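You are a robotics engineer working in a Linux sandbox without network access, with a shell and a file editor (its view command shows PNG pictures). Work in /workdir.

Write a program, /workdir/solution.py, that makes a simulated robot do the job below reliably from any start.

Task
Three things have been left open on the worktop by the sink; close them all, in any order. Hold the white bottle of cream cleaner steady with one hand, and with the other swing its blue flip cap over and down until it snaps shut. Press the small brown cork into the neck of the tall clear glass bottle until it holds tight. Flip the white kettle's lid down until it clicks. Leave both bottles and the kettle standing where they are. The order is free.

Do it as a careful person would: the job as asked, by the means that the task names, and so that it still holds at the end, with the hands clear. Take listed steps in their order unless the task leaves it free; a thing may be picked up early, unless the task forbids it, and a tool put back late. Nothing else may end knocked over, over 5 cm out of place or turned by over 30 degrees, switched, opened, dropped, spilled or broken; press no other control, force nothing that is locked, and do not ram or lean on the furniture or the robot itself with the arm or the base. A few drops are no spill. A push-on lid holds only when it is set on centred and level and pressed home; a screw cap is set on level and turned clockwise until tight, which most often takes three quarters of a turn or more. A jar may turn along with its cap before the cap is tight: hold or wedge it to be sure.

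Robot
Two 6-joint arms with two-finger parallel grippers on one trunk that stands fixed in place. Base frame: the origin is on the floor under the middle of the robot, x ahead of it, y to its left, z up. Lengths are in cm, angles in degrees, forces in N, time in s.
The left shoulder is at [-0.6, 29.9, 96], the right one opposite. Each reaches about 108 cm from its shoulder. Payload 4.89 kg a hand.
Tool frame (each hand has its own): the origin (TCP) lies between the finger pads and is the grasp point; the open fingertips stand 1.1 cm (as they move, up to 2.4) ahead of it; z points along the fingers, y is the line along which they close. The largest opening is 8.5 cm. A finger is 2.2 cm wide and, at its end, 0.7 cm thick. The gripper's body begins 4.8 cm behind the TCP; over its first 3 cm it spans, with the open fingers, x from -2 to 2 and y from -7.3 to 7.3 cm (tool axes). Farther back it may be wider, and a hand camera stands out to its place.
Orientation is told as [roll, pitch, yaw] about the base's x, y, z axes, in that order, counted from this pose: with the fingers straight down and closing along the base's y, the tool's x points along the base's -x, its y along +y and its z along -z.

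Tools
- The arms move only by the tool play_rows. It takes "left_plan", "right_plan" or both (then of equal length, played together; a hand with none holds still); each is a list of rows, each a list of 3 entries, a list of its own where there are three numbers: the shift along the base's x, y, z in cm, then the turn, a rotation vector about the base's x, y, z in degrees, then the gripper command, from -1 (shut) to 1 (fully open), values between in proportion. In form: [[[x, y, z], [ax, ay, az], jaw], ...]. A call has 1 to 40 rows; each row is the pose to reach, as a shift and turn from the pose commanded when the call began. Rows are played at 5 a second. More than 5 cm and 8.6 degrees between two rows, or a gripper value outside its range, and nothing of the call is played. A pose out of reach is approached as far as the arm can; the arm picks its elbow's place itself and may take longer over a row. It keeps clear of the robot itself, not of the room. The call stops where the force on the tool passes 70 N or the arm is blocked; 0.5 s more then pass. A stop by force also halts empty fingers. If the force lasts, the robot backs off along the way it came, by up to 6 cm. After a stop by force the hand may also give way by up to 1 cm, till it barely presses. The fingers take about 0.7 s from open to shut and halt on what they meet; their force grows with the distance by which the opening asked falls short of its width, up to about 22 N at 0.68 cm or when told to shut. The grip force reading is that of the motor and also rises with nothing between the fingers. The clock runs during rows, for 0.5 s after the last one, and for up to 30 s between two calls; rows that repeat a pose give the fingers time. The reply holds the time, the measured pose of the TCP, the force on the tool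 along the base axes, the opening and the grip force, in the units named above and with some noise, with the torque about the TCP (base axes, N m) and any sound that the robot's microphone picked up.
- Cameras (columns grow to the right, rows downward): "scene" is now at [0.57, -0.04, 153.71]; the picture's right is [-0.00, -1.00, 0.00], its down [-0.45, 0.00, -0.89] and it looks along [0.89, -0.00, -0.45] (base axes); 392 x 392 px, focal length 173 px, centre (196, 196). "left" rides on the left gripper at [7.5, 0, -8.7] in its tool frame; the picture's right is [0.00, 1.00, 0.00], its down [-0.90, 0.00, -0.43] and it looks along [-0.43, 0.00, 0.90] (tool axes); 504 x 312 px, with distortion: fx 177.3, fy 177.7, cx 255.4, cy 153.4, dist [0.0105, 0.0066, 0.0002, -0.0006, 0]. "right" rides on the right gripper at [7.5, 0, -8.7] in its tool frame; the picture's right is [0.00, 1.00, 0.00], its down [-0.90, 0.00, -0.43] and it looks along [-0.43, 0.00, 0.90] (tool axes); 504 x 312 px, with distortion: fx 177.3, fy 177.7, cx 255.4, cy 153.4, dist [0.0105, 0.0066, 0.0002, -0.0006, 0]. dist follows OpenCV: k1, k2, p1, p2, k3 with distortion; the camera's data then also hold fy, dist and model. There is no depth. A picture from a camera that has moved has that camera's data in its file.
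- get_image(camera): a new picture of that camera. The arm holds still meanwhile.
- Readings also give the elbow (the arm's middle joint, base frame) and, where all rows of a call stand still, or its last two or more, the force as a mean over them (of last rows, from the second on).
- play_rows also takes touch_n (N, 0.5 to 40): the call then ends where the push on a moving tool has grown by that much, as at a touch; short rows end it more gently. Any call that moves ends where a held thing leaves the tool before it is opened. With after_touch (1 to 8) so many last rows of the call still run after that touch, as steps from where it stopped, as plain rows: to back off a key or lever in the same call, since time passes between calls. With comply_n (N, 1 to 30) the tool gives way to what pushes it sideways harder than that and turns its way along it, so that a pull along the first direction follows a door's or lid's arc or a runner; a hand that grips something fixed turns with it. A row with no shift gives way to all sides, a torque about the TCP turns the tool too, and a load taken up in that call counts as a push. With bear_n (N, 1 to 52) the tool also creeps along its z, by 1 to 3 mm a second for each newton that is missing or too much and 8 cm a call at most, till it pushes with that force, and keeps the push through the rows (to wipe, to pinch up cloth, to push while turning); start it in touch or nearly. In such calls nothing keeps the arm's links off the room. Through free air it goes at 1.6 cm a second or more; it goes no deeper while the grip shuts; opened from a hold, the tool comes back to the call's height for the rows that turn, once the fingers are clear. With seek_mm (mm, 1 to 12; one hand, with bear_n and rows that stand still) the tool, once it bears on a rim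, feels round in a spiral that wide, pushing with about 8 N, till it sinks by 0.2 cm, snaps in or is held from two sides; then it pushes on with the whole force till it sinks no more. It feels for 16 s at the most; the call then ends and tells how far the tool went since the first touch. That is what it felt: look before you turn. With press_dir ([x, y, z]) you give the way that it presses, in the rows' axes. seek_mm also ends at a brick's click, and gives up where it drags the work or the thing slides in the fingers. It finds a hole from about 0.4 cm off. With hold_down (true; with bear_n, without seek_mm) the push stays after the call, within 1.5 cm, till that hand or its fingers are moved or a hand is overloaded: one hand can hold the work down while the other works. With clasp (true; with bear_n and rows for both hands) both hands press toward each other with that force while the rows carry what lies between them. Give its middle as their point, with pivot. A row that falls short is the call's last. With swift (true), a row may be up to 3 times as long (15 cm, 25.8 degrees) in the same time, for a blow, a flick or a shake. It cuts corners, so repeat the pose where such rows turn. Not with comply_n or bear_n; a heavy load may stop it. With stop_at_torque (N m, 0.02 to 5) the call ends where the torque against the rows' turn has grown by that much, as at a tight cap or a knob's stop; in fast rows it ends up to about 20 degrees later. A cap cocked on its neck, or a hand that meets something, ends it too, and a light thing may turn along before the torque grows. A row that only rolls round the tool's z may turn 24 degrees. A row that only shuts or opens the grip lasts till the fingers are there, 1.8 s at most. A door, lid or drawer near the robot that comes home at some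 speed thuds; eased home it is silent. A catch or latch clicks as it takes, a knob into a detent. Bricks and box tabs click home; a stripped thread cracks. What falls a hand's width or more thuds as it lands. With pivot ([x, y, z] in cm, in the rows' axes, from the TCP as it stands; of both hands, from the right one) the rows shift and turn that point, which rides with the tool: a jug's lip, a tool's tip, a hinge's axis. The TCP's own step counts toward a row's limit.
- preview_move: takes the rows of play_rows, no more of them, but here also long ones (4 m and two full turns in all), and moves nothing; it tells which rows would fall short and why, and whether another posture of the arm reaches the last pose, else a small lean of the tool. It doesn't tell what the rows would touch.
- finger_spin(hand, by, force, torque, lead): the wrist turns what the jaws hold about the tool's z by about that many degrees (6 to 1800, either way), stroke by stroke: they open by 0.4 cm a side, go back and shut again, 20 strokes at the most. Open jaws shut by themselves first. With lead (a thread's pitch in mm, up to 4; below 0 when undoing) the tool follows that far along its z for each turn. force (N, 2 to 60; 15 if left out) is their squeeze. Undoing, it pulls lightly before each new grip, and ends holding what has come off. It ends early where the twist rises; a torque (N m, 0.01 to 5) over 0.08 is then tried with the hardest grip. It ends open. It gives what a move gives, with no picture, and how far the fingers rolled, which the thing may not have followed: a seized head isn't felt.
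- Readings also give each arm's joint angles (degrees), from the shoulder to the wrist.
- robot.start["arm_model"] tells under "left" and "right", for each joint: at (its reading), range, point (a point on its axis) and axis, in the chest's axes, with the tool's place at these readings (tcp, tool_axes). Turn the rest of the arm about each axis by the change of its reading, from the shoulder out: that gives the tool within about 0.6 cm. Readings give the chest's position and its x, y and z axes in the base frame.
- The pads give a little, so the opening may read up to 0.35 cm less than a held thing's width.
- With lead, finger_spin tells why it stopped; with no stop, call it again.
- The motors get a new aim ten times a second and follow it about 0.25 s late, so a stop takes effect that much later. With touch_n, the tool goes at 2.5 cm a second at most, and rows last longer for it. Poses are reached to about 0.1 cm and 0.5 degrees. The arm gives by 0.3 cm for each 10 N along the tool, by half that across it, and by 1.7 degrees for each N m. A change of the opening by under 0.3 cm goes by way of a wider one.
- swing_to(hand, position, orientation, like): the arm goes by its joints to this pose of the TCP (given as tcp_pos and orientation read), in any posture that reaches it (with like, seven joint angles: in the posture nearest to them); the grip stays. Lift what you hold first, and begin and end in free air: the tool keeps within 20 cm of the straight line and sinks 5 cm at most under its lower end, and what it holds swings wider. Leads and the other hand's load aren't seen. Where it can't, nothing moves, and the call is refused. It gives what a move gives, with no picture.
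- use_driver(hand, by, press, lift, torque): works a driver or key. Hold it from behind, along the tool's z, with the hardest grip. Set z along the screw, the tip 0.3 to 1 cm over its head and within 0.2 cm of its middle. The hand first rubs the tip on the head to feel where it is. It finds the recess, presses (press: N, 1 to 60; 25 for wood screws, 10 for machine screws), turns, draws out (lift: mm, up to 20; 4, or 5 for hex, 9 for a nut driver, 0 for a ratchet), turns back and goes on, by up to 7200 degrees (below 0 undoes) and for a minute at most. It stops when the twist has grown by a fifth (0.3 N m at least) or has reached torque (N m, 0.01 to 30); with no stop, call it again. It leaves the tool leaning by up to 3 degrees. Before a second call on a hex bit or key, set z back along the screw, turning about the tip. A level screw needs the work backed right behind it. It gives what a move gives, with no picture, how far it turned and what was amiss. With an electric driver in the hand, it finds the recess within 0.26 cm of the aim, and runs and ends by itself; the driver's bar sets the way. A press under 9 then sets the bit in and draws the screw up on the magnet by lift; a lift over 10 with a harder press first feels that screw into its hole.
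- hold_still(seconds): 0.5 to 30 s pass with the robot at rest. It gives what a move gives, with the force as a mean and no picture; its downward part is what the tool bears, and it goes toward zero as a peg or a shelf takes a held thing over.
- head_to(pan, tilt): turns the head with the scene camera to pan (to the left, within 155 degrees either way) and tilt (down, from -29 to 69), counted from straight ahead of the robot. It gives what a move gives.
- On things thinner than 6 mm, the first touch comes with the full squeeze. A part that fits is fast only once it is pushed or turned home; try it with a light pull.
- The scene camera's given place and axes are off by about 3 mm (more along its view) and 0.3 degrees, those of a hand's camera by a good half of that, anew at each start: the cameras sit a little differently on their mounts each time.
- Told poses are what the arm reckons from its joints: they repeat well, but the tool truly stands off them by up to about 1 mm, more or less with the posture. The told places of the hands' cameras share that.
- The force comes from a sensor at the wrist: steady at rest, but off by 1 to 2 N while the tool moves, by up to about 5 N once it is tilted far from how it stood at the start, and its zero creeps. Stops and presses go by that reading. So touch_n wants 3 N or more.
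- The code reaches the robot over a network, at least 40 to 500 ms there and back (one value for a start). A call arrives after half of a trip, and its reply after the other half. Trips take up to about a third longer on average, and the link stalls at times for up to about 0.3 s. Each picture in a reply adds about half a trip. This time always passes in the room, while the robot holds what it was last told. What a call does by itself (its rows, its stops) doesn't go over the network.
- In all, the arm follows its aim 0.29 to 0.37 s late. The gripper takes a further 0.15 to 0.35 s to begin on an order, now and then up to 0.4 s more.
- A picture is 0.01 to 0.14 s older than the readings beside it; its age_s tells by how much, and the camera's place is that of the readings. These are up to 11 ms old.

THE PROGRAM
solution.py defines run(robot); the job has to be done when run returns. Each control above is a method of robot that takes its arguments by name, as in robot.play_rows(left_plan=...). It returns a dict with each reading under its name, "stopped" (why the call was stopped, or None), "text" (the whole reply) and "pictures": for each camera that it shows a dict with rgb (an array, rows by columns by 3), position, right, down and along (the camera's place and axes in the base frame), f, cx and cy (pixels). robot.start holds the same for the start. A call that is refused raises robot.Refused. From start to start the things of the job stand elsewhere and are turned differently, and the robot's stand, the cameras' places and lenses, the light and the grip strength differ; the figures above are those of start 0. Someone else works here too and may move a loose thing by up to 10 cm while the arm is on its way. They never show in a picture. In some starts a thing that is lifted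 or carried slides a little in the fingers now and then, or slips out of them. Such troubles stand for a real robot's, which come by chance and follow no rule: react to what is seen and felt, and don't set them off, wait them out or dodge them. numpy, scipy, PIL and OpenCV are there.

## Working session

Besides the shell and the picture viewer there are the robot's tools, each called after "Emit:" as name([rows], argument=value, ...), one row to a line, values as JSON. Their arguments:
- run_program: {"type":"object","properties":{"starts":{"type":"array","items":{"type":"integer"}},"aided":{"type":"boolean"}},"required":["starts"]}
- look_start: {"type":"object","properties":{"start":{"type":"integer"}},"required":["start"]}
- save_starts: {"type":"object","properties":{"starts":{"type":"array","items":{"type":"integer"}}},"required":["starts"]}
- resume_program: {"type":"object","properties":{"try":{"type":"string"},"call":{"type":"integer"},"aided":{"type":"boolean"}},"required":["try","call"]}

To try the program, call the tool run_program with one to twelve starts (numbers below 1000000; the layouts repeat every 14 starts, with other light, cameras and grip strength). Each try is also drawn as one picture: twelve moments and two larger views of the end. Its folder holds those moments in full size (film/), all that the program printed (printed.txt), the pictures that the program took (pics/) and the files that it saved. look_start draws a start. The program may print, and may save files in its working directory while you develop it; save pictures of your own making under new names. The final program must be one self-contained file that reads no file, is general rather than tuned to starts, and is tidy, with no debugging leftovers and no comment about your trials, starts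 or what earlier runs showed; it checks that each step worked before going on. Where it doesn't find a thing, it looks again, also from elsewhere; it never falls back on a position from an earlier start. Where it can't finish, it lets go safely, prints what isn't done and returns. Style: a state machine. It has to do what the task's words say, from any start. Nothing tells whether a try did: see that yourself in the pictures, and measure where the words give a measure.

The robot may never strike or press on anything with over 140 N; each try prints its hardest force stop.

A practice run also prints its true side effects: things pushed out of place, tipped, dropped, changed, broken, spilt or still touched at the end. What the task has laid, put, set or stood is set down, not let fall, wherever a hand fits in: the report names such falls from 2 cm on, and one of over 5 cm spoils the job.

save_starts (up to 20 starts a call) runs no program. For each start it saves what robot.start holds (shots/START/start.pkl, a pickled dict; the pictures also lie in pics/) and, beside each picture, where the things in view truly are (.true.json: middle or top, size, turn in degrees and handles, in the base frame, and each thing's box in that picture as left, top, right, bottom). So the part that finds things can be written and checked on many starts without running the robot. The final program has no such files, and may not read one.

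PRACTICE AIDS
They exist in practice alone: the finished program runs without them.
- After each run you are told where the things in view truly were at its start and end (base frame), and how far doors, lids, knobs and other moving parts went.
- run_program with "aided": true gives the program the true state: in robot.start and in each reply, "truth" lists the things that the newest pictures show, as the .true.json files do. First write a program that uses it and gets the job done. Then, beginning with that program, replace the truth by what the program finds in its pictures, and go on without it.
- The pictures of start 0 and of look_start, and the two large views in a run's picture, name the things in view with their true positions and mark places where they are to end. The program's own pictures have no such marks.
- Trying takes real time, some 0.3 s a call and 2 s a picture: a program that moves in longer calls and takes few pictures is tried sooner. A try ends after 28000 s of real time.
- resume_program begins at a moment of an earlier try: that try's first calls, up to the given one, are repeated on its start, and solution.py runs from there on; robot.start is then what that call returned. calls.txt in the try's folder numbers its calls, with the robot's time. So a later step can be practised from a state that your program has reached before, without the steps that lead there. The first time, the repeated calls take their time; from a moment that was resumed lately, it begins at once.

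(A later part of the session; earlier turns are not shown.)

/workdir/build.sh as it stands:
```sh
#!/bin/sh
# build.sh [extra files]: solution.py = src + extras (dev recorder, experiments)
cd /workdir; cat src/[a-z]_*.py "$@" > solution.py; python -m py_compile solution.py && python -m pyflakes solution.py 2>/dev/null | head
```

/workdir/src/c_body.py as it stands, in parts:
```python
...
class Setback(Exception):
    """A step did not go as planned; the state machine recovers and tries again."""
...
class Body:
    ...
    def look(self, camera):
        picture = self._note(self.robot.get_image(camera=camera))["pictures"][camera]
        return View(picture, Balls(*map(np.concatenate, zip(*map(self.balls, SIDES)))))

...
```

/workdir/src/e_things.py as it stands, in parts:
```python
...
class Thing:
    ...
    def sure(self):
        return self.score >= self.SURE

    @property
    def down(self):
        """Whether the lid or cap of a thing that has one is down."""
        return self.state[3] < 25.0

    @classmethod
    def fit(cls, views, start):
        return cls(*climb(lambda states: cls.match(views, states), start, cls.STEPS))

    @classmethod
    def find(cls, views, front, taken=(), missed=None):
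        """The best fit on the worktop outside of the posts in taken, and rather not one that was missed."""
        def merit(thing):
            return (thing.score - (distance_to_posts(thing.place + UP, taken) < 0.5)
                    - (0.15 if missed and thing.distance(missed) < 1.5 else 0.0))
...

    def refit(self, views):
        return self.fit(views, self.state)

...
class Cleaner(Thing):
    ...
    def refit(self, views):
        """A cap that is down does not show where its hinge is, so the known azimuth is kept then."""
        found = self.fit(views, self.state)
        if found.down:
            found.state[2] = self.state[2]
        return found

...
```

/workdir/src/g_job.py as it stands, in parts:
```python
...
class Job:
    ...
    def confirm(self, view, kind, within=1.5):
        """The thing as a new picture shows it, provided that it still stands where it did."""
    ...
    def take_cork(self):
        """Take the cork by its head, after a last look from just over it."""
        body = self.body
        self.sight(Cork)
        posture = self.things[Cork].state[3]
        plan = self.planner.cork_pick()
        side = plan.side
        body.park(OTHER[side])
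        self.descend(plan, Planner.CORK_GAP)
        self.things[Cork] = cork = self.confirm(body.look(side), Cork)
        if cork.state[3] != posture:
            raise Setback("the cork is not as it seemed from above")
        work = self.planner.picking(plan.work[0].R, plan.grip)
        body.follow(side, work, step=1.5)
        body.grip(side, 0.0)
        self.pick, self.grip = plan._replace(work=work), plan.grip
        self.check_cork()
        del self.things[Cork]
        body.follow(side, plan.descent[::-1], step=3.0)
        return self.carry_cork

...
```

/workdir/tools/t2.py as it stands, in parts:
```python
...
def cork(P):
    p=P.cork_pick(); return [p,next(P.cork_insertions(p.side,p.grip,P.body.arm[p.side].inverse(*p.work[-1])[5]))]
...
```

Emit:
run_program(starts=[100,101,102,103])

```text
start 100: the program ran to its end; ended at 247 s after 131 calls; force stops 0; side effects: none; picture: runs/018_start100/film.png
truly, at the start (base frame, cm): cream cleaner middle [64.0, -10.0, 100.3], turned -42.0 degrees; cream cleaner flip lid middle [66.6, -7.1, 111.4], turned to 150.0 degrees (shut 0.0, open 150.0); tall glass bottle middle [61.2, 23.1, 107.5], turned 52.0 degrees; kettle lid middle [68.8, -43.7, 121.4], turned to 81.9 degrees (shut 0.0, open 82.0)
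truly, at the end (base frame, cm): cream cleaner middle [64.0, -10.1, 100.3], turned -43.0 degrees; cream cleaner flip lid middle [63.9, -10.1, 111.0], turned to -0.0 degrees (shut 0.0, open 150.0); tall glass bottle middle [61.2, 23.1, 107.5], turned 52.0 degrees; kettle lid middle [72.5, -39.0, 114.3], turned to -0.0 degrees (shut 0.0, open 82.0)
truly, parts that move: cream cleaner flip lid turns from 0 (shut) to 150 (open) degrees: 150 at the start, -0 to 150 on the way, -0 at the end; kettle lid turns from 0 (shut) to 82 (open) degrees: 81.9 at the start, -0 to 81.9 on the way, -0 at the end; kettle switch turns from 0 (shut) to 14 (open) degrees: -0 at the start, -0 to -0 on the way, -0 at the end; toaster lever slides from 0 (shut) to 58 (open) mm: -0 at the start, -0 to -0 on the way, -0 at the end; toaster cancel button slides from 0 (shut) to 4 (open) mm: -0 at the start, -0 to -0 on the way, -0 at the end; browning dial turns from 0 (shut) to 270 (open) degrees: 0 at the start, 0 to 0 on the way, 0 at the end
Setback in take_cork: there is no free way to the cork
Setback in take_cork: there is no free way to the cork
Setback in take_cork: there is no free way to the cork
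Setback in take_cork: there is no free way to the cork
Setback in take_cork: there is no free way to the cork
Setback in take_cork: there is no free way to the cork
Not done: the cork is not fast in the glass bottle

start 101: the program ran to its end; ended at 215 s after 101 calls; force stops 0; side effects: none; picture: runs/018_start101/film.png
truly, at the start (base frame, cm): cream cleaner middle [53.3, 2.2, 100.3], turned -93.0 degrees; cream cleaner flip lid middle [57.2, 2.0, 111.4], turned to 150.0 degrees (shut 0.0, open 150.0); tall glass bottle middle [69.3, 40.0, 107.5], turned -100.0 degrees; kettle lid middle [63.8, -38.7, 121.4], turned to 81.9 degrees (shut 0.0, open 82.0)
truly, at the end (base frame, cm): cream cleaner middle [53.2, 2.2, 100.3], turned -94.0 degrees; cream cleaner flip lid middle [53.2, 2.2, 111.0], turned to -0.0 degrees (shut 0.0, open 150.0); tall glass bottle middle [69.1, 39.9, 107.5], turned -101.0 degrees; kettle lid middle [67.5, -34.0, 114.3], turned to -0.0 degrees (shut 0.0, open 82.0); tall bottle's cork middle [69.1, 39.9, 125.4], turned -87.0 degrees
truly, parts that move: cream cleaner flip lid turns from 0 (shut) to 150 (open) degrees: 150 at the start, -0 to 150 on the way, -0 at the end; kettle lid turns from 0 (shut) to 82 (open) degrees: 81.9 at the start, -0 to 81.9 on the way, -0 at the end; kettle switch turns from 0 (shut) to 14 (open) degrees: -0 at the start, -0 to -0 on the way, -0 at the end; toaster lever slides from 0 (shut) to 58 (open) mm: -0 at the start, -0 to -0 on the way, -0 at the end; browning dial turns from 0 (shut) to 270 (open) degrees: 0 at the start, 0 to 0 on the way, 0 at the end; toaster cancel button slides from 0 (shut) to 4 (open) mm: -0 at the start, -0 to -0 on the way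, -0 at the end
Setback in take_cork: there is no free way to the cork
Setback in take_cork: there is no free way to the cork

start 102: the program ran to its end; ended at 244 s after 131 calls; force stops 0; side effects: none; picture: runs/018_start102/film.png
truly, at the start (base frame, cm): cream cleaner middle [49.1, -6.8, 100.3], turned 71.0 degrees; cream cleaner flip lid middle [45.4, -5.5, 111.4], turned to 150.0 degrees (shut 0.0, open 150.0); tall glass bottle middle [63.4, 30.2, 107.5], turned 2.0 degrees; kettle lid middle [63.8, -38.7, 121.4], turned to 81.9 degrees (shut 0.0, open 82.0)
truly, at the end (base frame, cm): cream cleaner middle [49.2, -6.9, 100.3], turned 71.0 degrees; cream cleaner flip lid middle [49.3, -6.9, 111.0], turned to -0.0 degrees (shut 0.0, open 150.0); tall glass bottle middle [63.4, 30.2, 107.5], turned 2.0 degrees; kettle lid middle [67.5, -34.0, 114.3], turned to -0.0 degrees (shut 0.0, open 82.0)
truly, parts that move: cream cleaner flip lid turns from 0 (shut) to 150 (open) degrees: 150 at the start, -0 to 150 on the way, -0 at the end; kettle lid turns from 0 (shut) to 82 (open) degrees: 81.9 at the start, -0 to 81.9 on the way, -0 at the end; kettle switch turns from 0 (shut) to 14 (open) degrees: -0 at the start, -0 to -0 on the way, -0 at the end; toaster lever slides from 0 (shut) to 58 (open) mm: -0 at the start, -0 to -0 on the way, -0 at the end; browning dial turns from 0 (shut) to 270 (open) degrees: 0 at the start, 0 to 0 on the way, 0 at the end; toaster cancel button slides from 0 (shut) to 4 (open) mm: -0 at the start, -0 to -0 on the way, -0 at the end
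Setback in take_cork: there is no free way to the cork
Setback in take_cork: there is no free way to the cork
Setback in take_cork: there is no free way to the cork
Setback in take_cork: there is no free way to the cork
Setback in take_cork: there is no free way to the cork
Setback in take_cork: there is no free way to the cork
Not done: the cork is not fast in the glass bottle

start 103: the program ran to its end; ended at 249 s after 133 calls; force stops 0; side effects: none; picture: runs/018_start103/film.png
truly, at the start (base frame, cm): cream cleaner middle [52.9, 23.0, 100.3], turned 85.0 degrees; cream cleaner flip lid middle [49.0, 23.3, 111.4], turned to 150.0 degrees (shut 0.0, open 150.0); tall glass bottle middle [69.5, 42.8, 107.5], turned -140.0 degrees; kettle lid middle [68.8, -33.7, 121.4], turned to 81.9 degrees (shut 0.0, open 82.0)
truly, at the end (base frame, cm): cream cleaner middle [53.0, 23.0, 100.3], turned 85.0 degrees; cream cleaner flip lid middle [53.0, 23.0, 111.0], turned to -0.0 degrees (shut 0.0, open 150.0); tall glass bottle middle [69.5, 42.8, 107.5], turned -140.0 degrees; kettle lid middle [72.5, -29.0, 114.3], turned to -0.0 degrees (shut 0.0, open 82.0)
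truly, parts that move: cream cleaner flip lid turns from 0 (shut) to 150 (open) degrees: 150 at the start, -0 to 150 on the way, -0 at the end; kettle lid turns from 0 (shut) to 82 (open) degrees: 81.9 at the start, -0 to 81.9 on the way, -0 at the end; kettle switch turns from 0 (shut) to 14 (open) degrees: -0 at the start, -0 to -0 on the way, -0 at the end; toaster lever slides from 0 (shut) to 58 (open) mm: -0 at the start, -0 to -0 on the way, -0 at the end; browning dial turns from 0 (shut) to 270 (open) degrees: 0 at the start, 0 to 0 on the way, 0 at the end; toaster cancel button slides from 0 (shut) to 4 (open) mm: -0 at the start, -0 to -0 on the way, -0 at the end
Setback in take_cork: there is no free way to the cork
Setback in take_cork: there is no free way to the cork
Setback in take_cork: there is no free way to the cork
Setback in take_cork: there is no free way to the cork
Setback in take_cork: there is no free way to the cork
Setback in take_cork: there is no free way to the cork
Not done: the cork is not fast in the glass bottle
```

```bash
cd /workdir; for s in 100 101 102 103; do echo == $s; grep -E "refit Cork|take_stock|in_fingers|centred" runs/018_start$s/log.txt | cut -c1-200 | head -8; done
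```

```text
== 100
   take_stock front 48.0 Kettle[ 72.61 -38.07  54.62  82.  ] 0.47 Cleaner[ 63.81 -10.06  46.5  154.  ] 0.66 GlassBottle[61.1 23.2] 0.66 Cork[ 61.7   29.79   0.   -90.  ] 0.53
   refit Cork [62.04 29.89  0.   90.  ] 0.64 d0.35
   take_stock front 48.0 Kettle[ 72.5  -38.67  54.62   0.  ] 0.51 Cleaner[ 63.79 -10.16  45.5    0.  ] 0.82 GlassBottle[61.07 23.15] 0.65 Cork[ 61.64  29.83   0.   -90.  ] 0.52
   refit Cork [62.09 29.85  0.   90.  ] 0.59 d0.45
   take_stock front 48.0 Kettle[ 72.5  -38.67  54.62   0.  ] 0.51 Cleaner[ 63.79 -10.16  45.5    0.  ] 0.82 GlassBottle[61.07 23.15] 0.61 Cork[ 61.66  29.83   0.   -90.  ] 0.49
   refit Cork [62.09 29.89  0.   90.  ] 0.61 d0.43
   take_stock front 48.0 Kettle[ 72.5  -38.67  54.62   0.  ] 0.51 Cleaner[ 63.79 -10.16  45.5    0.  ] 0.82 GlassBottle[61.1 23.2] 0.66 Cork[ 61.7   29.81   0.   -90.  ] 0.54
   refit Cork [62.11 29.83  0.   90.  ] 0.57 d0.41
== 101
   take_stock front 43.2 Kettle[ 67.83 -33.46  55.25  82.  ] 0.43 Cleaner[ 53.3   2.1  -2.5 143.5] 0.65 GlassBottle[69.1 39.7] 0.54 Cork[ 56.89  34.53   0.   -90.  ] 0.66
   refit Cork [57.25 34.44  0.   90.  ] 0.65 d0.37
   take_stock front 43.2 Kettle[ 67.9  -33.61  55.25   0.  ] 0.49 Cleaner[53.1   1.93 -3.    0.  ] 0.91 GlassBottle[69.1  39.62] 0.51 Cork[ 56.88  34.52   0.   -90.  ] 0.63
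   refit Cork [57.23 34.46  0.   90.  ] 0.66 d0.36
   take_stock front 43.2 Kettle[ 67.9  -33.61  55.25   0.  ] 0.49 Cleaner[53.1   1.93 -3.    0.  ] 0.91 GlassBottle[69.32 39.67] 0.53 Cork[ 56.91  34.53   0.   -90.  ] 0.66
   refit Cork [ 56.89  34.51   0.   -90.  ] 0.59 d0.03
   refit Cork [ 57.06  34.94   0.   -90.  ] 0.65 d0.46
   centred [69.35 40.08] 7.63 cam [ 69.34  39.64 142.66]
== 102
   take_stock front 43.2 Kettle[ 68.09 -33.57  53.69  82.  ] 0.44 Cleaner[ 49.28  -6.72 163.   142.  ] 0.64 GlassBottle[63.47 30.02] 0.63 Cork[ 56.91  34.59   0.   -90.  ] 0.52
   refit Cork [57.12 34.44  0.   90.  ] 0.61 d0.26
   take_stock front 43.5 Kettle[ 68.01 -33.42  53.69   0.  ] 0.48 Cleaner[ 49.28  -6.68 161.     0.  ] 0.80 GlassBottle[63.47 29.95] 0.61 Cork[ 57.29  35.07   0.   -90.  ] 0.54
   refit Cork [57.16 34.55  0.   90.  ] 0.58 d0.54
   take_stock front 43.2 Kettle[ 68.01 -33.42  53.69   0.  ] 0.48 Cleaner[ 49.28  -6.68 161.     0.  ] 0.80 GlassBottle[63.37 30.02] 0.59 Cork[ 56.95  34.68   0.   -90.  ] 0.53
   refit Cork [57.18 34.53  0.   90.  ] 0.53 d0.27
   take_stock front 43.2 Kettle[ 68.01 -33.42  53.69   0.  ] 0.48 Cleaner[ 49.28  -6.68 161.     0.  ] 0.80 GlassBottle[63.47 30.02] 0.63 Cork[ 56.95  34.61   0.   -90.  ] 0.51
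   refit Cork [57.14 34.46  0.   90.  ] 0.51 d0.24
== 103
   take_stock front 48.5 Kettle[ 73.   -28.7   55.25  82.  ] 0.48 Cleaner[ 53.02  22.72 176.5  146.5 ] 0.57 GlassBottle[69.57 42.62] 0.58 Cork[ 62.09  39.59   0.   -90.  ] 0.54
   refit Cork [62.48 39.57  0.   90.  ] 0.55 d0.39
   take_stock front 48.5 Kettle[ 73.   -28.47  55.25   0.  ] 0.43 Cleaner[ 52.84  22.66 175.     0.  ] 0.77 GlassBottle[69.45 42.57] 0.56 Cork[ 62.03  39.53   0.   -90.  ] 0.52
   refit Cork [62.41 39.57  0.   90.  ] 0.56 d0.38
   take_stock front 48.5 Kettle[ 73.   -28.47  55.25   0.  ] 0.43 Cleaner[ 52.84  22.66 175.     0.  ] 0.77 GlassBottle[69.57 42.57] 0.57 Cork[ 62.01  39.51   0.   -90.  ] 0.59
   refit Cork [62.44 39.59  0.   90.  ] 0.55 d0.44
   take_stock front 48.5 Kettle[ 73.   -28.47  55.25   0.  ] 0.43 Cleaner[ 52.84  22.66 175.     0.  ] 0.77 GlassBottle[69.55 42.62] 0.58 Cork[ 62.09  39.57   0.   -90.  ] 0.51
   refit Cork [62.44 39.49  0.   90.  ] 0.59 d0.36
```

```bash
cd /workdir && python - <<'EOF'
p='/workdir/src/e_things.py'; s=open(p).read()
old=s[s.index('    def refit(self, views):\n        return max((self.fit'):s.index('    @classmethod\n    def in_fingers')]
s=s.replace(old,'')
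open(p,'w').write(s)
p='/workdir/src/g_job.py'; s=open(p).read()
s=s.replace('''        posture = self.things[Cork].state[3]
''','')
s=s.replace('''        self.things[Cork] = cork = self.confirm(body.look(side), Cork)
        if cork.state[3] != posture:
            raise Setback("the cork is not as it seemed from above")
''','''        self.things[Cork] = self.confirm(body.look(side), Cork)
''')
open(p,'w').write(s)
EOF
./build.sh exp/rec.py; tail -32 runs/018_start101/log.txt | cut -c1-170
```

```text
 173.1 take_cork l n15  [56.33, 35.11, 98.28] err [-0.04  0.01  0.03] F [-1.6  0.3 -1. ] gap 5.0 0.1  
look v23 left take_cork
   refit Cork [ 57.06  34.94   0.   -90.  ] 0.65 d0.46
 175.4 take_cork l n4  [56.57, 35.52, 94.31] err [ 0.03 -0.02  0.06] F [-1.4  0.2 -1. ] gap 5.0 0.0  
 177.6 take_cork l n3  [56.57, 35.52, 94.31] err [ 0.03 -0.02  0.06] F [-1.07  0.12 -0.87] gap 2.29 32.3  
 181.5 take_cork l n15  [56.36, 35.11, 131.95] err [-0.01  0.01  0.02] F [-0.5  0.7 -2. ] gap 2.29 32.8  
   plan the bottle's mouth l c0.1 az-42 t22 r180 [0.   0.   0.27]
 183.4 carry_cork l n4  [66.65, 42.12, 131.97] err [ 0.07 -0.03 -0.03] F [-1.1 -0.3 -0.9] gap 2.29 33.1  
 184.8 carry_cork l n2  [66.6, 42.14, 131.78] err [ 0.02 -0.01  0.06] F [-0.8 -0.1 -0.6] gap 2.29 32.9  
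look v24 left find_mouth
   refit GlassBottle [69.37 40.22] 0.80 d0.55
   centred [69.35 40.08] 7.63 cam [ 69.34  39.64 142.66]
 186.4 find_mouth l n1  [66.61, 42.57, 131.78] err [ 0.01 -0.02  0.06] F [-0.9 -0.2 -0.7] gap 2.29 32.4  
look v25 left find_mouth
   refit GlassBottle [69.28 40.23] 0.78 d0.17
   centred [69.37 40.06] 9.50 cam [ 69.36  40.06 142.67]
 188.6 aim_cork l n3  [68.72, 40.61, 131.13] err [-0.06  0.02  0.08] F [-1.2  0.3 -1.1] gap 2.29 32.5  
look v26 left aim_cork
   in_fingers [0.11 0.05 0.16]
 190.2 aim_cork l n1  [68.76, 40.52, 130.96] err [ 0.02 -0.01 -0.01] F [-0.9  0.7 -1.4] gap 2.29 32.9  
 191.4 aim_cork l n1  [68.62, 40.51, 131.1] err [-0.04 -0.04  0.04] F [-1.3  0.1 -1.5] gap 2.29 32.7  
 192.6 aim_cork l n1  [68.75, 40.61, 131.08] err [0.03 0.03 0.07] F [-1.1  0.5 -1.3] gap 2.29 32.5  
 193.9 seat_cork l n2  [68.74, 40.61, 131.08] err [0.02 0.03 0.07] F [-1.33  0.33 -1.27] gap 2.29 32.9  
 198.1 seat_cork l n19 {'touch_n': 3.0} [68.74, 40.55, 128.18] err [ 0.02 -0.03  0.97] F [-1.3 -0.1 -0.2] gap 2.29 32.8  stopped in row 17 (left hand): the force on the t
 200.5 seat_cork l n7 {'bear_n': 11.7} [68.65, 40.56, 128.09] err [-0.09  0.01 -0.09] F [-0.4   0.07 10.36] gap 2.29 33.0 snap 
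 202.2 test_cork l n3  [68.72, 40.53, 128.09] err [-0.02 -0.02 -0.54] F [-1.04  0.23  1.87] gap 2.29 33.0  
 203.7 test_cork l n3  [68.73, 40.53, 128.09] err [ 0.01  0.   -0.15] F [-1.01  0.59 -0.93] gap 2.29 32.6  
 205.2 test_cork l n3  [68.79, 40.52, 128.17] err [ 0.06 -0.01 -0.07] F [-1.27  0.52 -5.06] gap 2.29 33.0  
 206.6 test_cork l n2  [68.79, 40.62, 128.11] err [0.06 0.09 0.07] F [-1.2 -0.3 -1.9] gap 2.29 33.0  
 208.7 release_cork l n3  [68.79, 40.62, 128.11] err [0.06 0.09 0.07] F [-1.06  0.17 -1.44] gap 5.03 0.1  
 210.1 release_cork l n2  [68.74, 40.63, 131.02] err [ 0.01  0.1  -0.02] F [-1.2  0.8 -1.6] gap 5.03 0.0  
 215.0 finish l n20  [33.95, 52.05, 140.51] err [-0.05  0.05  0.01] F [ 0.6 -0.4 -0.1] gap 5.03 0.1  
```

Emit:
run_program(starts=[104,105,106,107,108,109,110,111,112,113])

```text
start 104: the program ran to its end; ended at 196 s after 78 calls; force stops 0; side effects: none; picture: runs/019_start104/film.png
truly, at the start (base frame, cm): cream cleaner middle [50.7, 4.0, 100.3], turned -116.0 degrees; cream cleaner flip lid middle [54.2, 2.2, 111.4], turned to 150.0 degrees (shut 0.0, open 150.0); tall glass bottle middle [61.4, -0.8, 107.5], turned 105.0 degrees; kettle lid middle [63.8, -43.7, 121.4], turned to 81.9 degrees (shut 0.0, open 82.0)
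truly, at the end (base frame, cm): cream cleaner middle [50.6, 4.0, 100.3], turned -117.0 degrees; cream cleaner flip lid middle [50.5, 4.0, 111.0], turned to -0.0 degrees (shut 0.0, open 150.0); tall glass bottle middle [61.3, -0.8, 107.5], turned 105.0 degrees; kettle lid middle [67.5, -39.0, 114.3], turned to -0.0 degrees (shut 0.0, open 82.0)
truly, parts that move: cream cleaner flip lid turns from 0 (shut) to 150 (open) degrees: 150 at the start, -0 to 150 on the way, -0 at the end; kettle lid turns from 0 (shut) to 82 (open) degrees: 81.9 at the start, -0 to 81.9 on the way, -0 at the end; kettle switch turns from 0 (shut) to 14 (open) degrees: -0 at the start, -0 to -0 on the way, -0 at the end; toaster lever slides from 0 (shut) to 58 (open) mm: -0 at the start, -0 to -0 on the way, -0 at the end; browning dial turns from 0 (shut) to 270 (open) degrees: 0 at the start, 0 to 0 on the way, 0 at the end; toaster cancel button slides from 0 (shut) to 4 (open) mm: -0 at the start, -0 to -0 on the way, -0 at the end
Setback in hold_cleaner: there is no free way to hold the cleaner

start 105: the program crashed; ended at 61 s after 31 calls; force stops 0; side effects: cream cleaner is still touched; cream cleaner lid is still touched; picture: runs/019_start105/film.png
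truly, at the start (base frame, cm): cream cleaner middle [60.5, 23.7, 100.3], turned -47.0 degrees; cream cleaner flip lid middle [63.4, 26.4, 111.4], turned to 150.0 degrees (shut 0.0, open 150.0); tall glass bottle middle [69.4, 12.6, 107.5], turned -116.0 degrees; kettle lid middle [63.8, -38.7, 121.4], turned to 81.9 degrees (shut 0.0, open 82.0)
truly, at the end (base frame, cm): cream cleaner middle [60.7, 24.0, 100.4], turned -46.0 degrees; cream cleaner flip lid middle [64.5, 27.6, 111.0], turned to 150.0 degrees (shut 0.0, open 150.0); tall glass bottle middle [69.4, 12.6, 107.5], turned -116.0 degrees; kettle lid middle [67.5, -33.9, 114.3], turned to -0.0 degrees (shut 0.0, open 82.0); tall bottle's cork middle [57.0, 35.0, 91.8], turned -90.0 degrees; salt shaker lid middle [87.3, 23.6, 100.4], turned -104.0 degrees; salt shaker middle [87.3, 23.6, 95.6], turned -104.0 degrees; mixed herbs jar lid middle [93.9, 27.2, 102.4], turned -116.0 degrees; garlic jar lid middle [91.3, 11.3, 101.4], turned -92.0 degrees; fish oil bottle lid middle [97.8, 33.9, 102.4], turned -128.0 degrees; mixed herbs jar middle [93.9, 27.2, 96.6], turned -116.0 degrees; garlic jar middle [91.3, 11.3, 96.1], turned -92.0 degrees; drink bottle middle [82.8, -1.5, 100.1], turned -138.0 degrees; parsley jar lid middle [97.2, 16.0, 101.4], turned -80.0 degrees; nutmeg jar lid middle [101.4, 22.8, 102.4], turned -68.0 degrees; fish oil bottle middle [97.8, 33.9, 96.6], turned -128.0 degrees
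truly, parts that move: cream cleaner flip lid turns from 0 (shut) to 150 (open) degrees: 150 at the start, 150 to 150 on the way, 150 at the end; kettle lid turns from 0 (shut) to 82 (open) degrees: 81.9 at the start, -0 to 81.9 on the way, -0 at the end; kettle switch turns from 0 (shut) to 14 (open) degrees: -0 at the start, -0 to -0 on the way, -0 at the end; toaster lever slides from 0 (shut) to 58 (open) mm: -0 at the start, -0 to -0 on the way, -0 at the end; browning dial turns from 0 (shut) to 270 (open) degrees: 0 at the start, 0 to 0 on the way, 0 at the end; toaster cancel button slides from 0 (shut) to 4 (open) mm: -0 at the start, -0 to -0 on the way, -0 at the end
Setback in swing_cap: the right hand fell short of its aim
Traceback (most recent call last):
  File "solution.py", line 1507, in run
    Job(robot).run()
    ~~~~~~~~~~~~~~^^
  File "solution.py", line 1185, in run
    state = state()
  File "solution.py", line 1497, in recover
    self.clear_hands()
    ~~~~~~~~~~~~~~~~^^
  File "solution.py", line 1490, in clear_hands
    self.let_go_of_cleaner()
    ~~~~~~~~~~~~~~~~~~~~~~^^
  File "solution.py", line 1238, in let_go_of_cleaner
    self.withdraw(OTHER[hold.side])
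    ~~~~~~~~~~~~~^^^^^^^^^^^^^^^^^^
  File "solution.py", line 1233, in withdraw
    body.follow(side, poses[1:], step=3.0)
    ~~~~~~~~~~~^^^^^^^^^^^^^^^^^^^^^^^^^^^
  File "solution.py", line 398, in follow
    self._play_all(side, *interpolate([self.aim[side], *poses], step, self.TURN_STEP), **options)
                          ~~~~~~~~~~~^^^^^^^^^^^^^^^^^^^^^^^^^^^^^^^^^^^^^^^^^^^^^^^^
  File "solution.py", line 78, in interpolate
    return np.concatenate(places), np.concatenate(axes)
           ~~~~~~~~~~~~~~^^^^^^^^
ValueError: need at least one array to concatenate

start 106: the program ran to its end; ended at 137 s after 68 calls; force stops 0; side effects: none; picture: runs/019_start106/film.png
truly, at the start (base frame, cm): cream cleaner middle [48.3, -12.7, 100.3], turned -89.0 degrees; cream cleaner flip lid middle [52.2, -12.6, 111.4], turned to 150.0 degrees (shut 0.0, open 150.0); tall glass bottle middle [70.1, 17.7, 107.5], turned -118.0 degrees; kettle lid middle [63.8, -38.7, 121.4], turned to 81.9 degrees (shut 0.0, open 82.0)
truly, at the end (base frame, cm): cream cleaner middle [48.3, -12.7, 100.3], turned -89.0 degrees; cream cleaner flip lid middle [48.2, -12.7, 111.0], turned to -0.0 degrees (shut 0.0, open 150.0); tall glass bottle middle [69.8, 17.5, 107.5], turned -118.0 degrees; kettle lid middle [67.5, -34.0, 114.3], turned to -0.0 degrees (shut 0.0, open 82.0)
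truly, parts that move: cream cleaner flip lid turns from 0 (shut) to 150 (open) degrees: 150 at the start, -0 to 150 on the way, -0 at the end; kettle lid turns from 0 (shut) to 82 (open) degrees: 81.9 at the start, -0 to 81.9 on the way, -0 at the end; kettle switch turns from 0 (shut) to 14 (open) degrees: -0 at the start, -0 to -0 on the way, -0 at the end; toaster lever slides from 0 (shut) to 58 (open) mm: -0 at the start, -0 to -0 on the way, -0 at the end; browning dial turns from 0 (shut) to 270 (open) degrees: 0 at the start, 0 to 0 on the way, 0 at the end; toaster cancel button slides from 0 (shut) to 4 (open) mm: -0 at the start, -0 to -0 on the way, -0 at the end

start 107: the program ran to its end; ended at 132 s after 67 calls; force stops 0; side effects: none; picture: runs/019_start107/film.png
truly, at the start (base frame, cm): cream cleaner middle [72.3, -10.6, 100.3], turned -159.0 degrees; cream cleaner flip lid middle [73.7, -14.3, 111.4], turned to 150.0 degrees (shut 0.0, open 150.0); tall glass bottle middle [72.1, 39.0, 107.5], turned -43.0 degrees; kettle lid middle [68.8, -33.7, 121.4], turned to 81.9 degrees (shut 0.0, open 82.0)
truly, at the end (base frame, cm): cream cleaner middle [72.3, -10.6, 100.3], turned -159.0 degrees; cream cleaner flip lid middle [72.3, -10.6, 111.0], turned to -0.0 degrees (shut 0.0, open 150.0); tall glass bottle middle [72.1, 39.0, 107.5], turned -43.0 degrees; kettle lid middle [72.5, -29.0, 114.3], turned to -0.0 degrees (shut 0.0, open 82.0); tall bottle's cork middle [72.1, 39.0, 125.4], turned -90.0 degrees
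truly, parts that move: cream cleaner flip lid turns from 0 (shut) to 150 (open) degrees: 150 at the start, -0 to 150 on the way, -0 at the end; kettle lid turns from 0 (shut) to 82 (open) degrees: 81.9 at the start, -0 to 81.9 on the way, -0 at the end; kettle switch turns from 0 (shut) to 14 (open) degrees: -0 at the start, -0 to -0 on the way, -0 at the end; toaster lever slides from 0 (shut) to 58 (open) mm: -0 at the start, -0 to -0 on the way, -0 at the end; browning dial turns from 0 (shut) to 270 (open) degrees: 0 at the start, 0 to 0 on the way, 0 at the end; toaster cancel button slides from 0 (shut) to 4 (open) mm: -0 at the start, -0 to -0 on the way, -0 at the end

start 108: the program ran to its end; ended at 143 s after 68 calls; force stops 0; side effects: none; picture: runs/019_start108/film.png
truly, at the start (base frame, cm): cream cleaner middle [59.1, -13.3, 100.3], turned 169.0 degrees; cream cleaner flip lid middle [58.3, -17.2, 111.4], turned to 150.0 degrees (shut 0.0, open 150.0); tall glass bottle middle [66.2, 17.4, 107.5], turned 173.0 degrees; kettle lid middle [58.8, -43.7, 121.4], turned to 81.9 degrees (shut 0.0, open 82.0); electric kettle middle [60.7, -41.2, 103.6], turned -128.0 degrees
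truly, at the end (base frame, cm): cream cleaner middle [59.1, -13.2, 100.3], turned 169.0 degrees; cream cleaner flip lid middle [59.1, -13.2, 111.0], turned to -0.0 degrees (shut 0.0, open 150.0); tall glass bottle middle [66.4, 17.5, 107.5], turned 174.0 degrees; kettle lid middle [62.5, -38.9, 114.3], turned to -0.0 degrees (shut 0.0, open 82.0)
truly, parts that move: cream cleaner flip lid turns from 0 (shut) to 150 (open) degrees: 150 at the start, -0 to 150 on the way, -0 at the end; kettle lid turns from 0 (shut) to 82 (open) degrees: 81.9 at the start, -0 to 81.9 on the way, -0 at the end; kettle switch turns from 0 (shut) to 14 (open) degrees: -0 at the start, -0 to -0 on the way, -0 at the end; toaster lever slides from 0 (shut) to 58 (open) mm: -0 at the start, -0 to -0 on the way, -0 at the end; browning dial turns from 0 (shut) to 270 (open) degrees: 0 at the start, 0 to 0 on the way, 0 at the end; toaster cancel button slides from 0 (shut) to 4 (open) mm: -0 at the start, -0 to -0 on the way, -0 at the end

start 109: the program ran to its end; ended at 138 s after 67 calls; force stops 0; side effects: none; picture: runs/019_start109/film.png
truly, at the start (base frame, cm): cream cleaner middle [67.7, -1.4, 100.3], turned -174.0 degrees; cream cleaner flip lid middle [68.1, -5.3, 111.4], turned to 150.0 degrees (shut 0.0, open 150.0); tall glass bottle middle [49.5, 9.4, 107.5], turned 169.0 degrees; kettle lid middle [63.8, -38.7, 121.4], turned to 81.9 degrees (shut 0.0, open 82.0)
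truly, at the end (base frame, cm): cream cleaner middle [67.7, -1.4, 100.3], turned -174.0 degrees; cream cleaner flip lid middle [67.7, -1.4, 111.0], turned to -0.0 degrees (shut 0.0, open 150.0); tall glass bottle middle [49.5, 9.4, 107.5], turned 169.0 degrees; kettle lid middle [67.5, -34.0, 114.3], turned to -0.0 degrees (shut 0.0, open 82.0)
truly, parts that move: cream cleaner flip lid turns from 0 (shut) to 150 (open) degrees: 150 at the start, -0 to 150 on the way, -0 at the end; kettle lid turns from 0 (shut) to 82 (open) degrees: 81.9 at the start, -0 to 81.9 on the way, -0 at the end; kettle switch turns from 0 (shut) to 14 (open) degrees: -0 at the start, -0 to -0 on the way, -0 at the end; toaster lever slides from 0 (shut) to 58 (open) mm: -0 at the start, -0 to -0 on the way, -0 at the end; browning dial turns from 0 (shut) to 270 (open) degrees: 0 at the start, 0 to 0 on the way, 0 at the end; toaster cancel button slides from 0 (shut) to 4 (open) mm: -0 at the start, -0 to -0 on the way, -0 at the end

start 110: the program ran to its end; ended at 141 s after 69 calls; force stops 0; side effects: none; picture: runs/019_start110/film.png
truly, at the start (base frame, cm): cream cleaner middle [58.4, 7.0, 100.3], turned -178.0 degrees; cream cleaner flip lid middle [58.5, 3.0, 111.4], turned to 150.0 degrees (shut 0.0, open 150.0); tall glass bottle middle [47.4, 32.5, 107.5], turned 19.0 degrees; kettle lid middle [63.8, -38.7, 121.4], turned to 81.9 degrees (shut 0.0, open 82.0)
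truly, at the end (base frame, cm): cream cleaner middle [58.4, 7.0, 100.3], turned -178.0 degrees; cream cleaner flip lid middle [58.4, 7.1, 111.0], turned to -0.0 degrees (shut 0.0, open 150.0); tall glass bottle middle [47.3, 32.5, 107.5], turned 18.0 degrees; kettle lid middle [67.5, -34.0, 114.3], turned to -0.0 degrees (shut 0.0, open 82.0); tall bottle's cork middle [47.5, 32.5, 125.5], turned -55.0 degrees
truly, parts that move: cream cleaner flip lid turns from 0 (shut) to 150 (open) degrees: 150 at the start, -0 to 150 on the way, -0 at the end; kettle lid turns from 0 (shut) to 82 (open) degrees: 81.9 at the start, -0 to 81.9 on the way, -0 at the end; kettle switch turns from 0 (shut) to 14 (open) degrees: -0 at the start, -0 to -0 on the way, -0 at the end; toaster lever slides from 0 (shut) to 58 (open) mm: -0 at the start, -0 to -0 on the way, -0 at the end; browning dial turns from 0 (shut) to 270 (open) degrees: 0 at the start, 0 to 0 on the way, 0 at the end; toaster cancel button slides from 0 (shut) to 4 (open) mm: -0 at the start, -0 to -0 on the way, -0 at the end

start 111: the program ran to its end; ended at 143 s after 71 calls; force stops 0; side effects: none; picture: runs/019_start111/film.png
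truly, at the start (base frame, cm): cream cleaner middle [64.9, 1.8, 100.3], turned -50.0 degrees; cream cleaner flip lid middle [67.9, 4.3, 111.4], turned to 150.0 degrees (shut 0.0, open 150.0); tall glass bottle middle [61.3, 18.4, 107.5], turned 101.0 degrees; kettle lid middle [68.8, -33.7, 121.4], turned to 81.9 degrees (shut 0.0, open 82.0)
truly, at the end (base frame, cm): cream cleaner middle [64.9, 1.8, 100.3], turned -51.0 degrees; cream cleaner flip lid middle [64.9, 1.8, 111.0], turned to -0.0 degrees (shut 0.0, open 150.0); tall glass bottle middle [61.2, 18.4, 107.5], turned 100.0 degrees; kettle lid middle [72.5, -29.0, 114.3], turned to -0.0 degrees (shut 0.0, open 82.0)
truly, parts that move: cream cleaner flip lid turns from 0 (shut) to 150 (open) degrees: 150 at the start, -0 to 150 on the way, -0 at the end; kettle lid turns from 0 (shut) to 82 (open) degrees: 81.9 at the start, -0 to 81.9 on the way, -0 at the end; kettle switch turns from 0 (shut) to 14 (open) degrees: -0 at the start, -0 to -0 on the way, -0 at the end; toaster lever slides from 0 (shut) to 58 (open) mm: -0 at the start, -0 to -0 on the way, -0 at the end; browning dial turns from 0 (shut) to 270 (open) degrees: 0 at the start, 0 to 0 on the way, 0 at the end; toaster cancel button slides from 0 (shut) to 4 (open) mm: -0 at the start, -0 to -0 on the way, -0 at the end

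start 112: the program ran to its end; ended at 152 s after 70 calls; force stops 0; side effects: none; picture: runs/019_start112/film.png
truly, at the start (base frame, cm): cream cleaner middle [60.2, -13.5, 100.3], turned -58.0 degrees; cream cleaner flip lid middle [63.5, -11.4, 111.4], turned to 150.0 degrees (shut 0.0, open 150.0); tall glass bottle middle [59.3, 45.8, 107.5], turned -180.0 degrees; kettle lid middle [63.8, -38.7, 121.4], turned to 81.9 degrees (shut 0.0, open 82.0)
truly, at the end (base frame, cm): cream cleaner middle [60.2, -13.5, 100.3], turned -58.0 degrees; cream cleaner flip lid middle [60.2, -13.5, 111.0], turned to -0.0 degrees (shut 0.0, open 150.0); tall glass bottle middle [59.6, 45.7, 107.5], turned 180.0 degrees; kettle lid middle [67.5, -34.0, 114.3], turned to -0.0 degrees (shut 0.0, open 82.0); tall bottle's cork middle [59.6, 45.7, 125.4], turned -83.0 degrees
truly, parts that move: cream cleaner flip lid turns from 0 (shut) to 150 (open) degrees: 150 at the start, -0 to 150 on the way, -0 at the end; kettle lid turns from 0 (shut) to 82 (open) degrees: 81.9 at the start, -0 to 81.9 on the way, -0 at the end; kettle switch turns from 0 (shut) to 14 (open) degrees: -0 at the start, -0 to -0 on the way, -0 at the end; toaster lever slides from 0 (shut) to 58 (open) mm: -0 at the start, -0 to -0 on the way, -0 at the end; browning dial turns from 0 (shut) to 270 (open) degrees: 0 at the start, 0 to 0 on the way, 0 at the end; toaster cancel button slides from 0 (shut) to 4 (open) mm: -0 at the start, -0 to -0 on the way, -0 at the end

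start 113: the program ran to its end; ended at 137 s after 68 calls; force stops 0; side effects: none; picture: runs/019_start113/film.png
truly, at the start (base frame, cm): cream cleaner middle [53.6, 23.5, 100.3], turned -30.0 degrees; cream cleaner flip lid middle [55.6, 26.9, 111.4], turned to 150.0 degrees (shut 0.0, open 150.0); tall glass bottle middle [68.9, 13.6, 107.5], turned -83.0 degrees; kettle lid middle [63.8, -38.7, 121.4], turned to 81.9 degrees (shut 0.0, open 82.0)
truly, at the end (base frame, cm): cream cleaner middle [53.6, 23.5, 100.3], turned -30.0 degrees; cream cleaner flip lid middle [53.6, 23.4, 111.0], turned to -0.0 degrees (shut 0.0, open 150.0); tall glass bottle middle [68.8, 13.5, 107.5], turned -84.0 degrees; kettle lid middle [67.5, -34.0, 114.3], turned to -0.0 degrees (shut 0.0, open 82.0)
truly, parts that move: cream cleaner flip lid turns from 0 (shut) to 150 (open) degrees: 150 at the start, -0 to 150 on the way, -0 at the end; kettle lid turns from 0 (shut) to 82 (open) degrees: 81.9 at the start, -0 to 81.9 on the way, -0 at the end; kettle switch turns from 0 (shut) to 14 (open) degrees: -0 at the start, -0 to -0 on the way, -0 at the end; toaster lever slides from 0 (shut) to 58 (open) mm: -0 at the start, -0 to -0 on the way, -0 at the end; browning dial turns from 0 (shut) to 270 (open) degrees: 0 at the start, 0 to 0 on the way, 0 at the end; toaster cancel button slides from 0 (shut) to 4 (open) mm: -0 at the start, -0 to -0 on the way, -0 at the end
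```

```bash
cd /workdir; tail -22 runs/019_start105/log.txt | cut -c1-220; tail -4 runs/019_start105/calls.txt | cut -c1-300
```

```text
  29.5 flip_lid r n15  [68.9, -32.26, 123.14] err [ 0.   -0.02 -0.01] F [-0.7 -0.1  0.4] gap 0.0 18.5 click 
  30.8 latch_lid r n3  [68.89, -32.27, 123.14] err [-0.01 -0.03 -0.01] F [-0.7  -0.2   0.09] gap 0.0 19.1  
  32.6 latch_lid r n5  [68.92, -32.22, 132.27] err [0.02 0.02 0.02] F [-0.7  0.3 -1. ] gap 0.0 18.9  
  34.8 latch_lid r n7  [63.54, -34.26, 132.74] err [ 0.01 -0.01 -0.06] F [0.  0.2 0.2] gap 0.0 18.2  
look v07 right latch_lid
   lid_up -0.08
  37.8 hold_cleaner r n10  [34.02, -51.95, 140.41] err [ 0.02  0.05 -0.09] F [-0.4  0.4 -0.1] gap 0.0 18.5  
  40.5 hold_cleaner l n10  [56.35, 24.95, 132.81] err [-0.06 -0.04  0.01] F [-0.7  0.1 -0.2] gap 8.53 0.1  
look v08 left hold_cleaner
   refit Cleaner [ 60.62  23.53  43.5  144.  ] 0.81 d0.06
   refit GlassBottle [69.25 12.6 ] 0.46 d0.30
   plan hold the cleaner l c0.9 az-46 t62 r0 [ 0.    0.   30.61]
   plan hold the cleaner r c9.1 az44 t24 r-0 [-11.12 -13.1   19.1 ]
  44.6 hold_cleaner l n10  [53.73, 30.75, 134.82] err [-0.08  0.04 -0.02] F [ 1.2  0.3 -0.3] gap 8.53 0.1  
  48.1 hold_cleaner l n14  [53.77, 30.69, 104.25] err [-0.04 -0.02  0.02] F [1.3 0.7 0.8] gap 8.53 0.1  
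look v09 left hold_cleaner
   refit Cleaner [ 60.12  24.    39.   148.  ] 0.52 d0.69
  50.0 hold_cleaner l n5  [59.22, 24.93, 99.95] err [-0.06 -0.01 -0.05] F [ 1.7  0.3 -0.1] gap 8.53 0.2  
  52.4 hold_cleaner l n3  [59.24, 24.92, 99.96] err [-0.04 -0.02 -0.04] F [ 1.08  0.03 -0.08] gap 4.55 24.4  
   plan the cap r c7.6 az44 t24 r-0 [-11.13 -13.1   19.1 ]
  57.6 swing_cap r n21  [55.07, 15.8, 132.26] err [-0.05  0.03 -0.05] F [-0.1 -0.2 -0.2] gap 0.0 18.6  
  60.8 swing_cap r n12  [66.05, 28.7, 114.77] err [-0.2  -0.17  1.56] F [-1.9 -1.7 25.5] gap 0.0 15.0  
28 50.0 s play_rows
29 52.4 s play_rows
30 57.6 s play_rows
31 60.8 s play_rows
```

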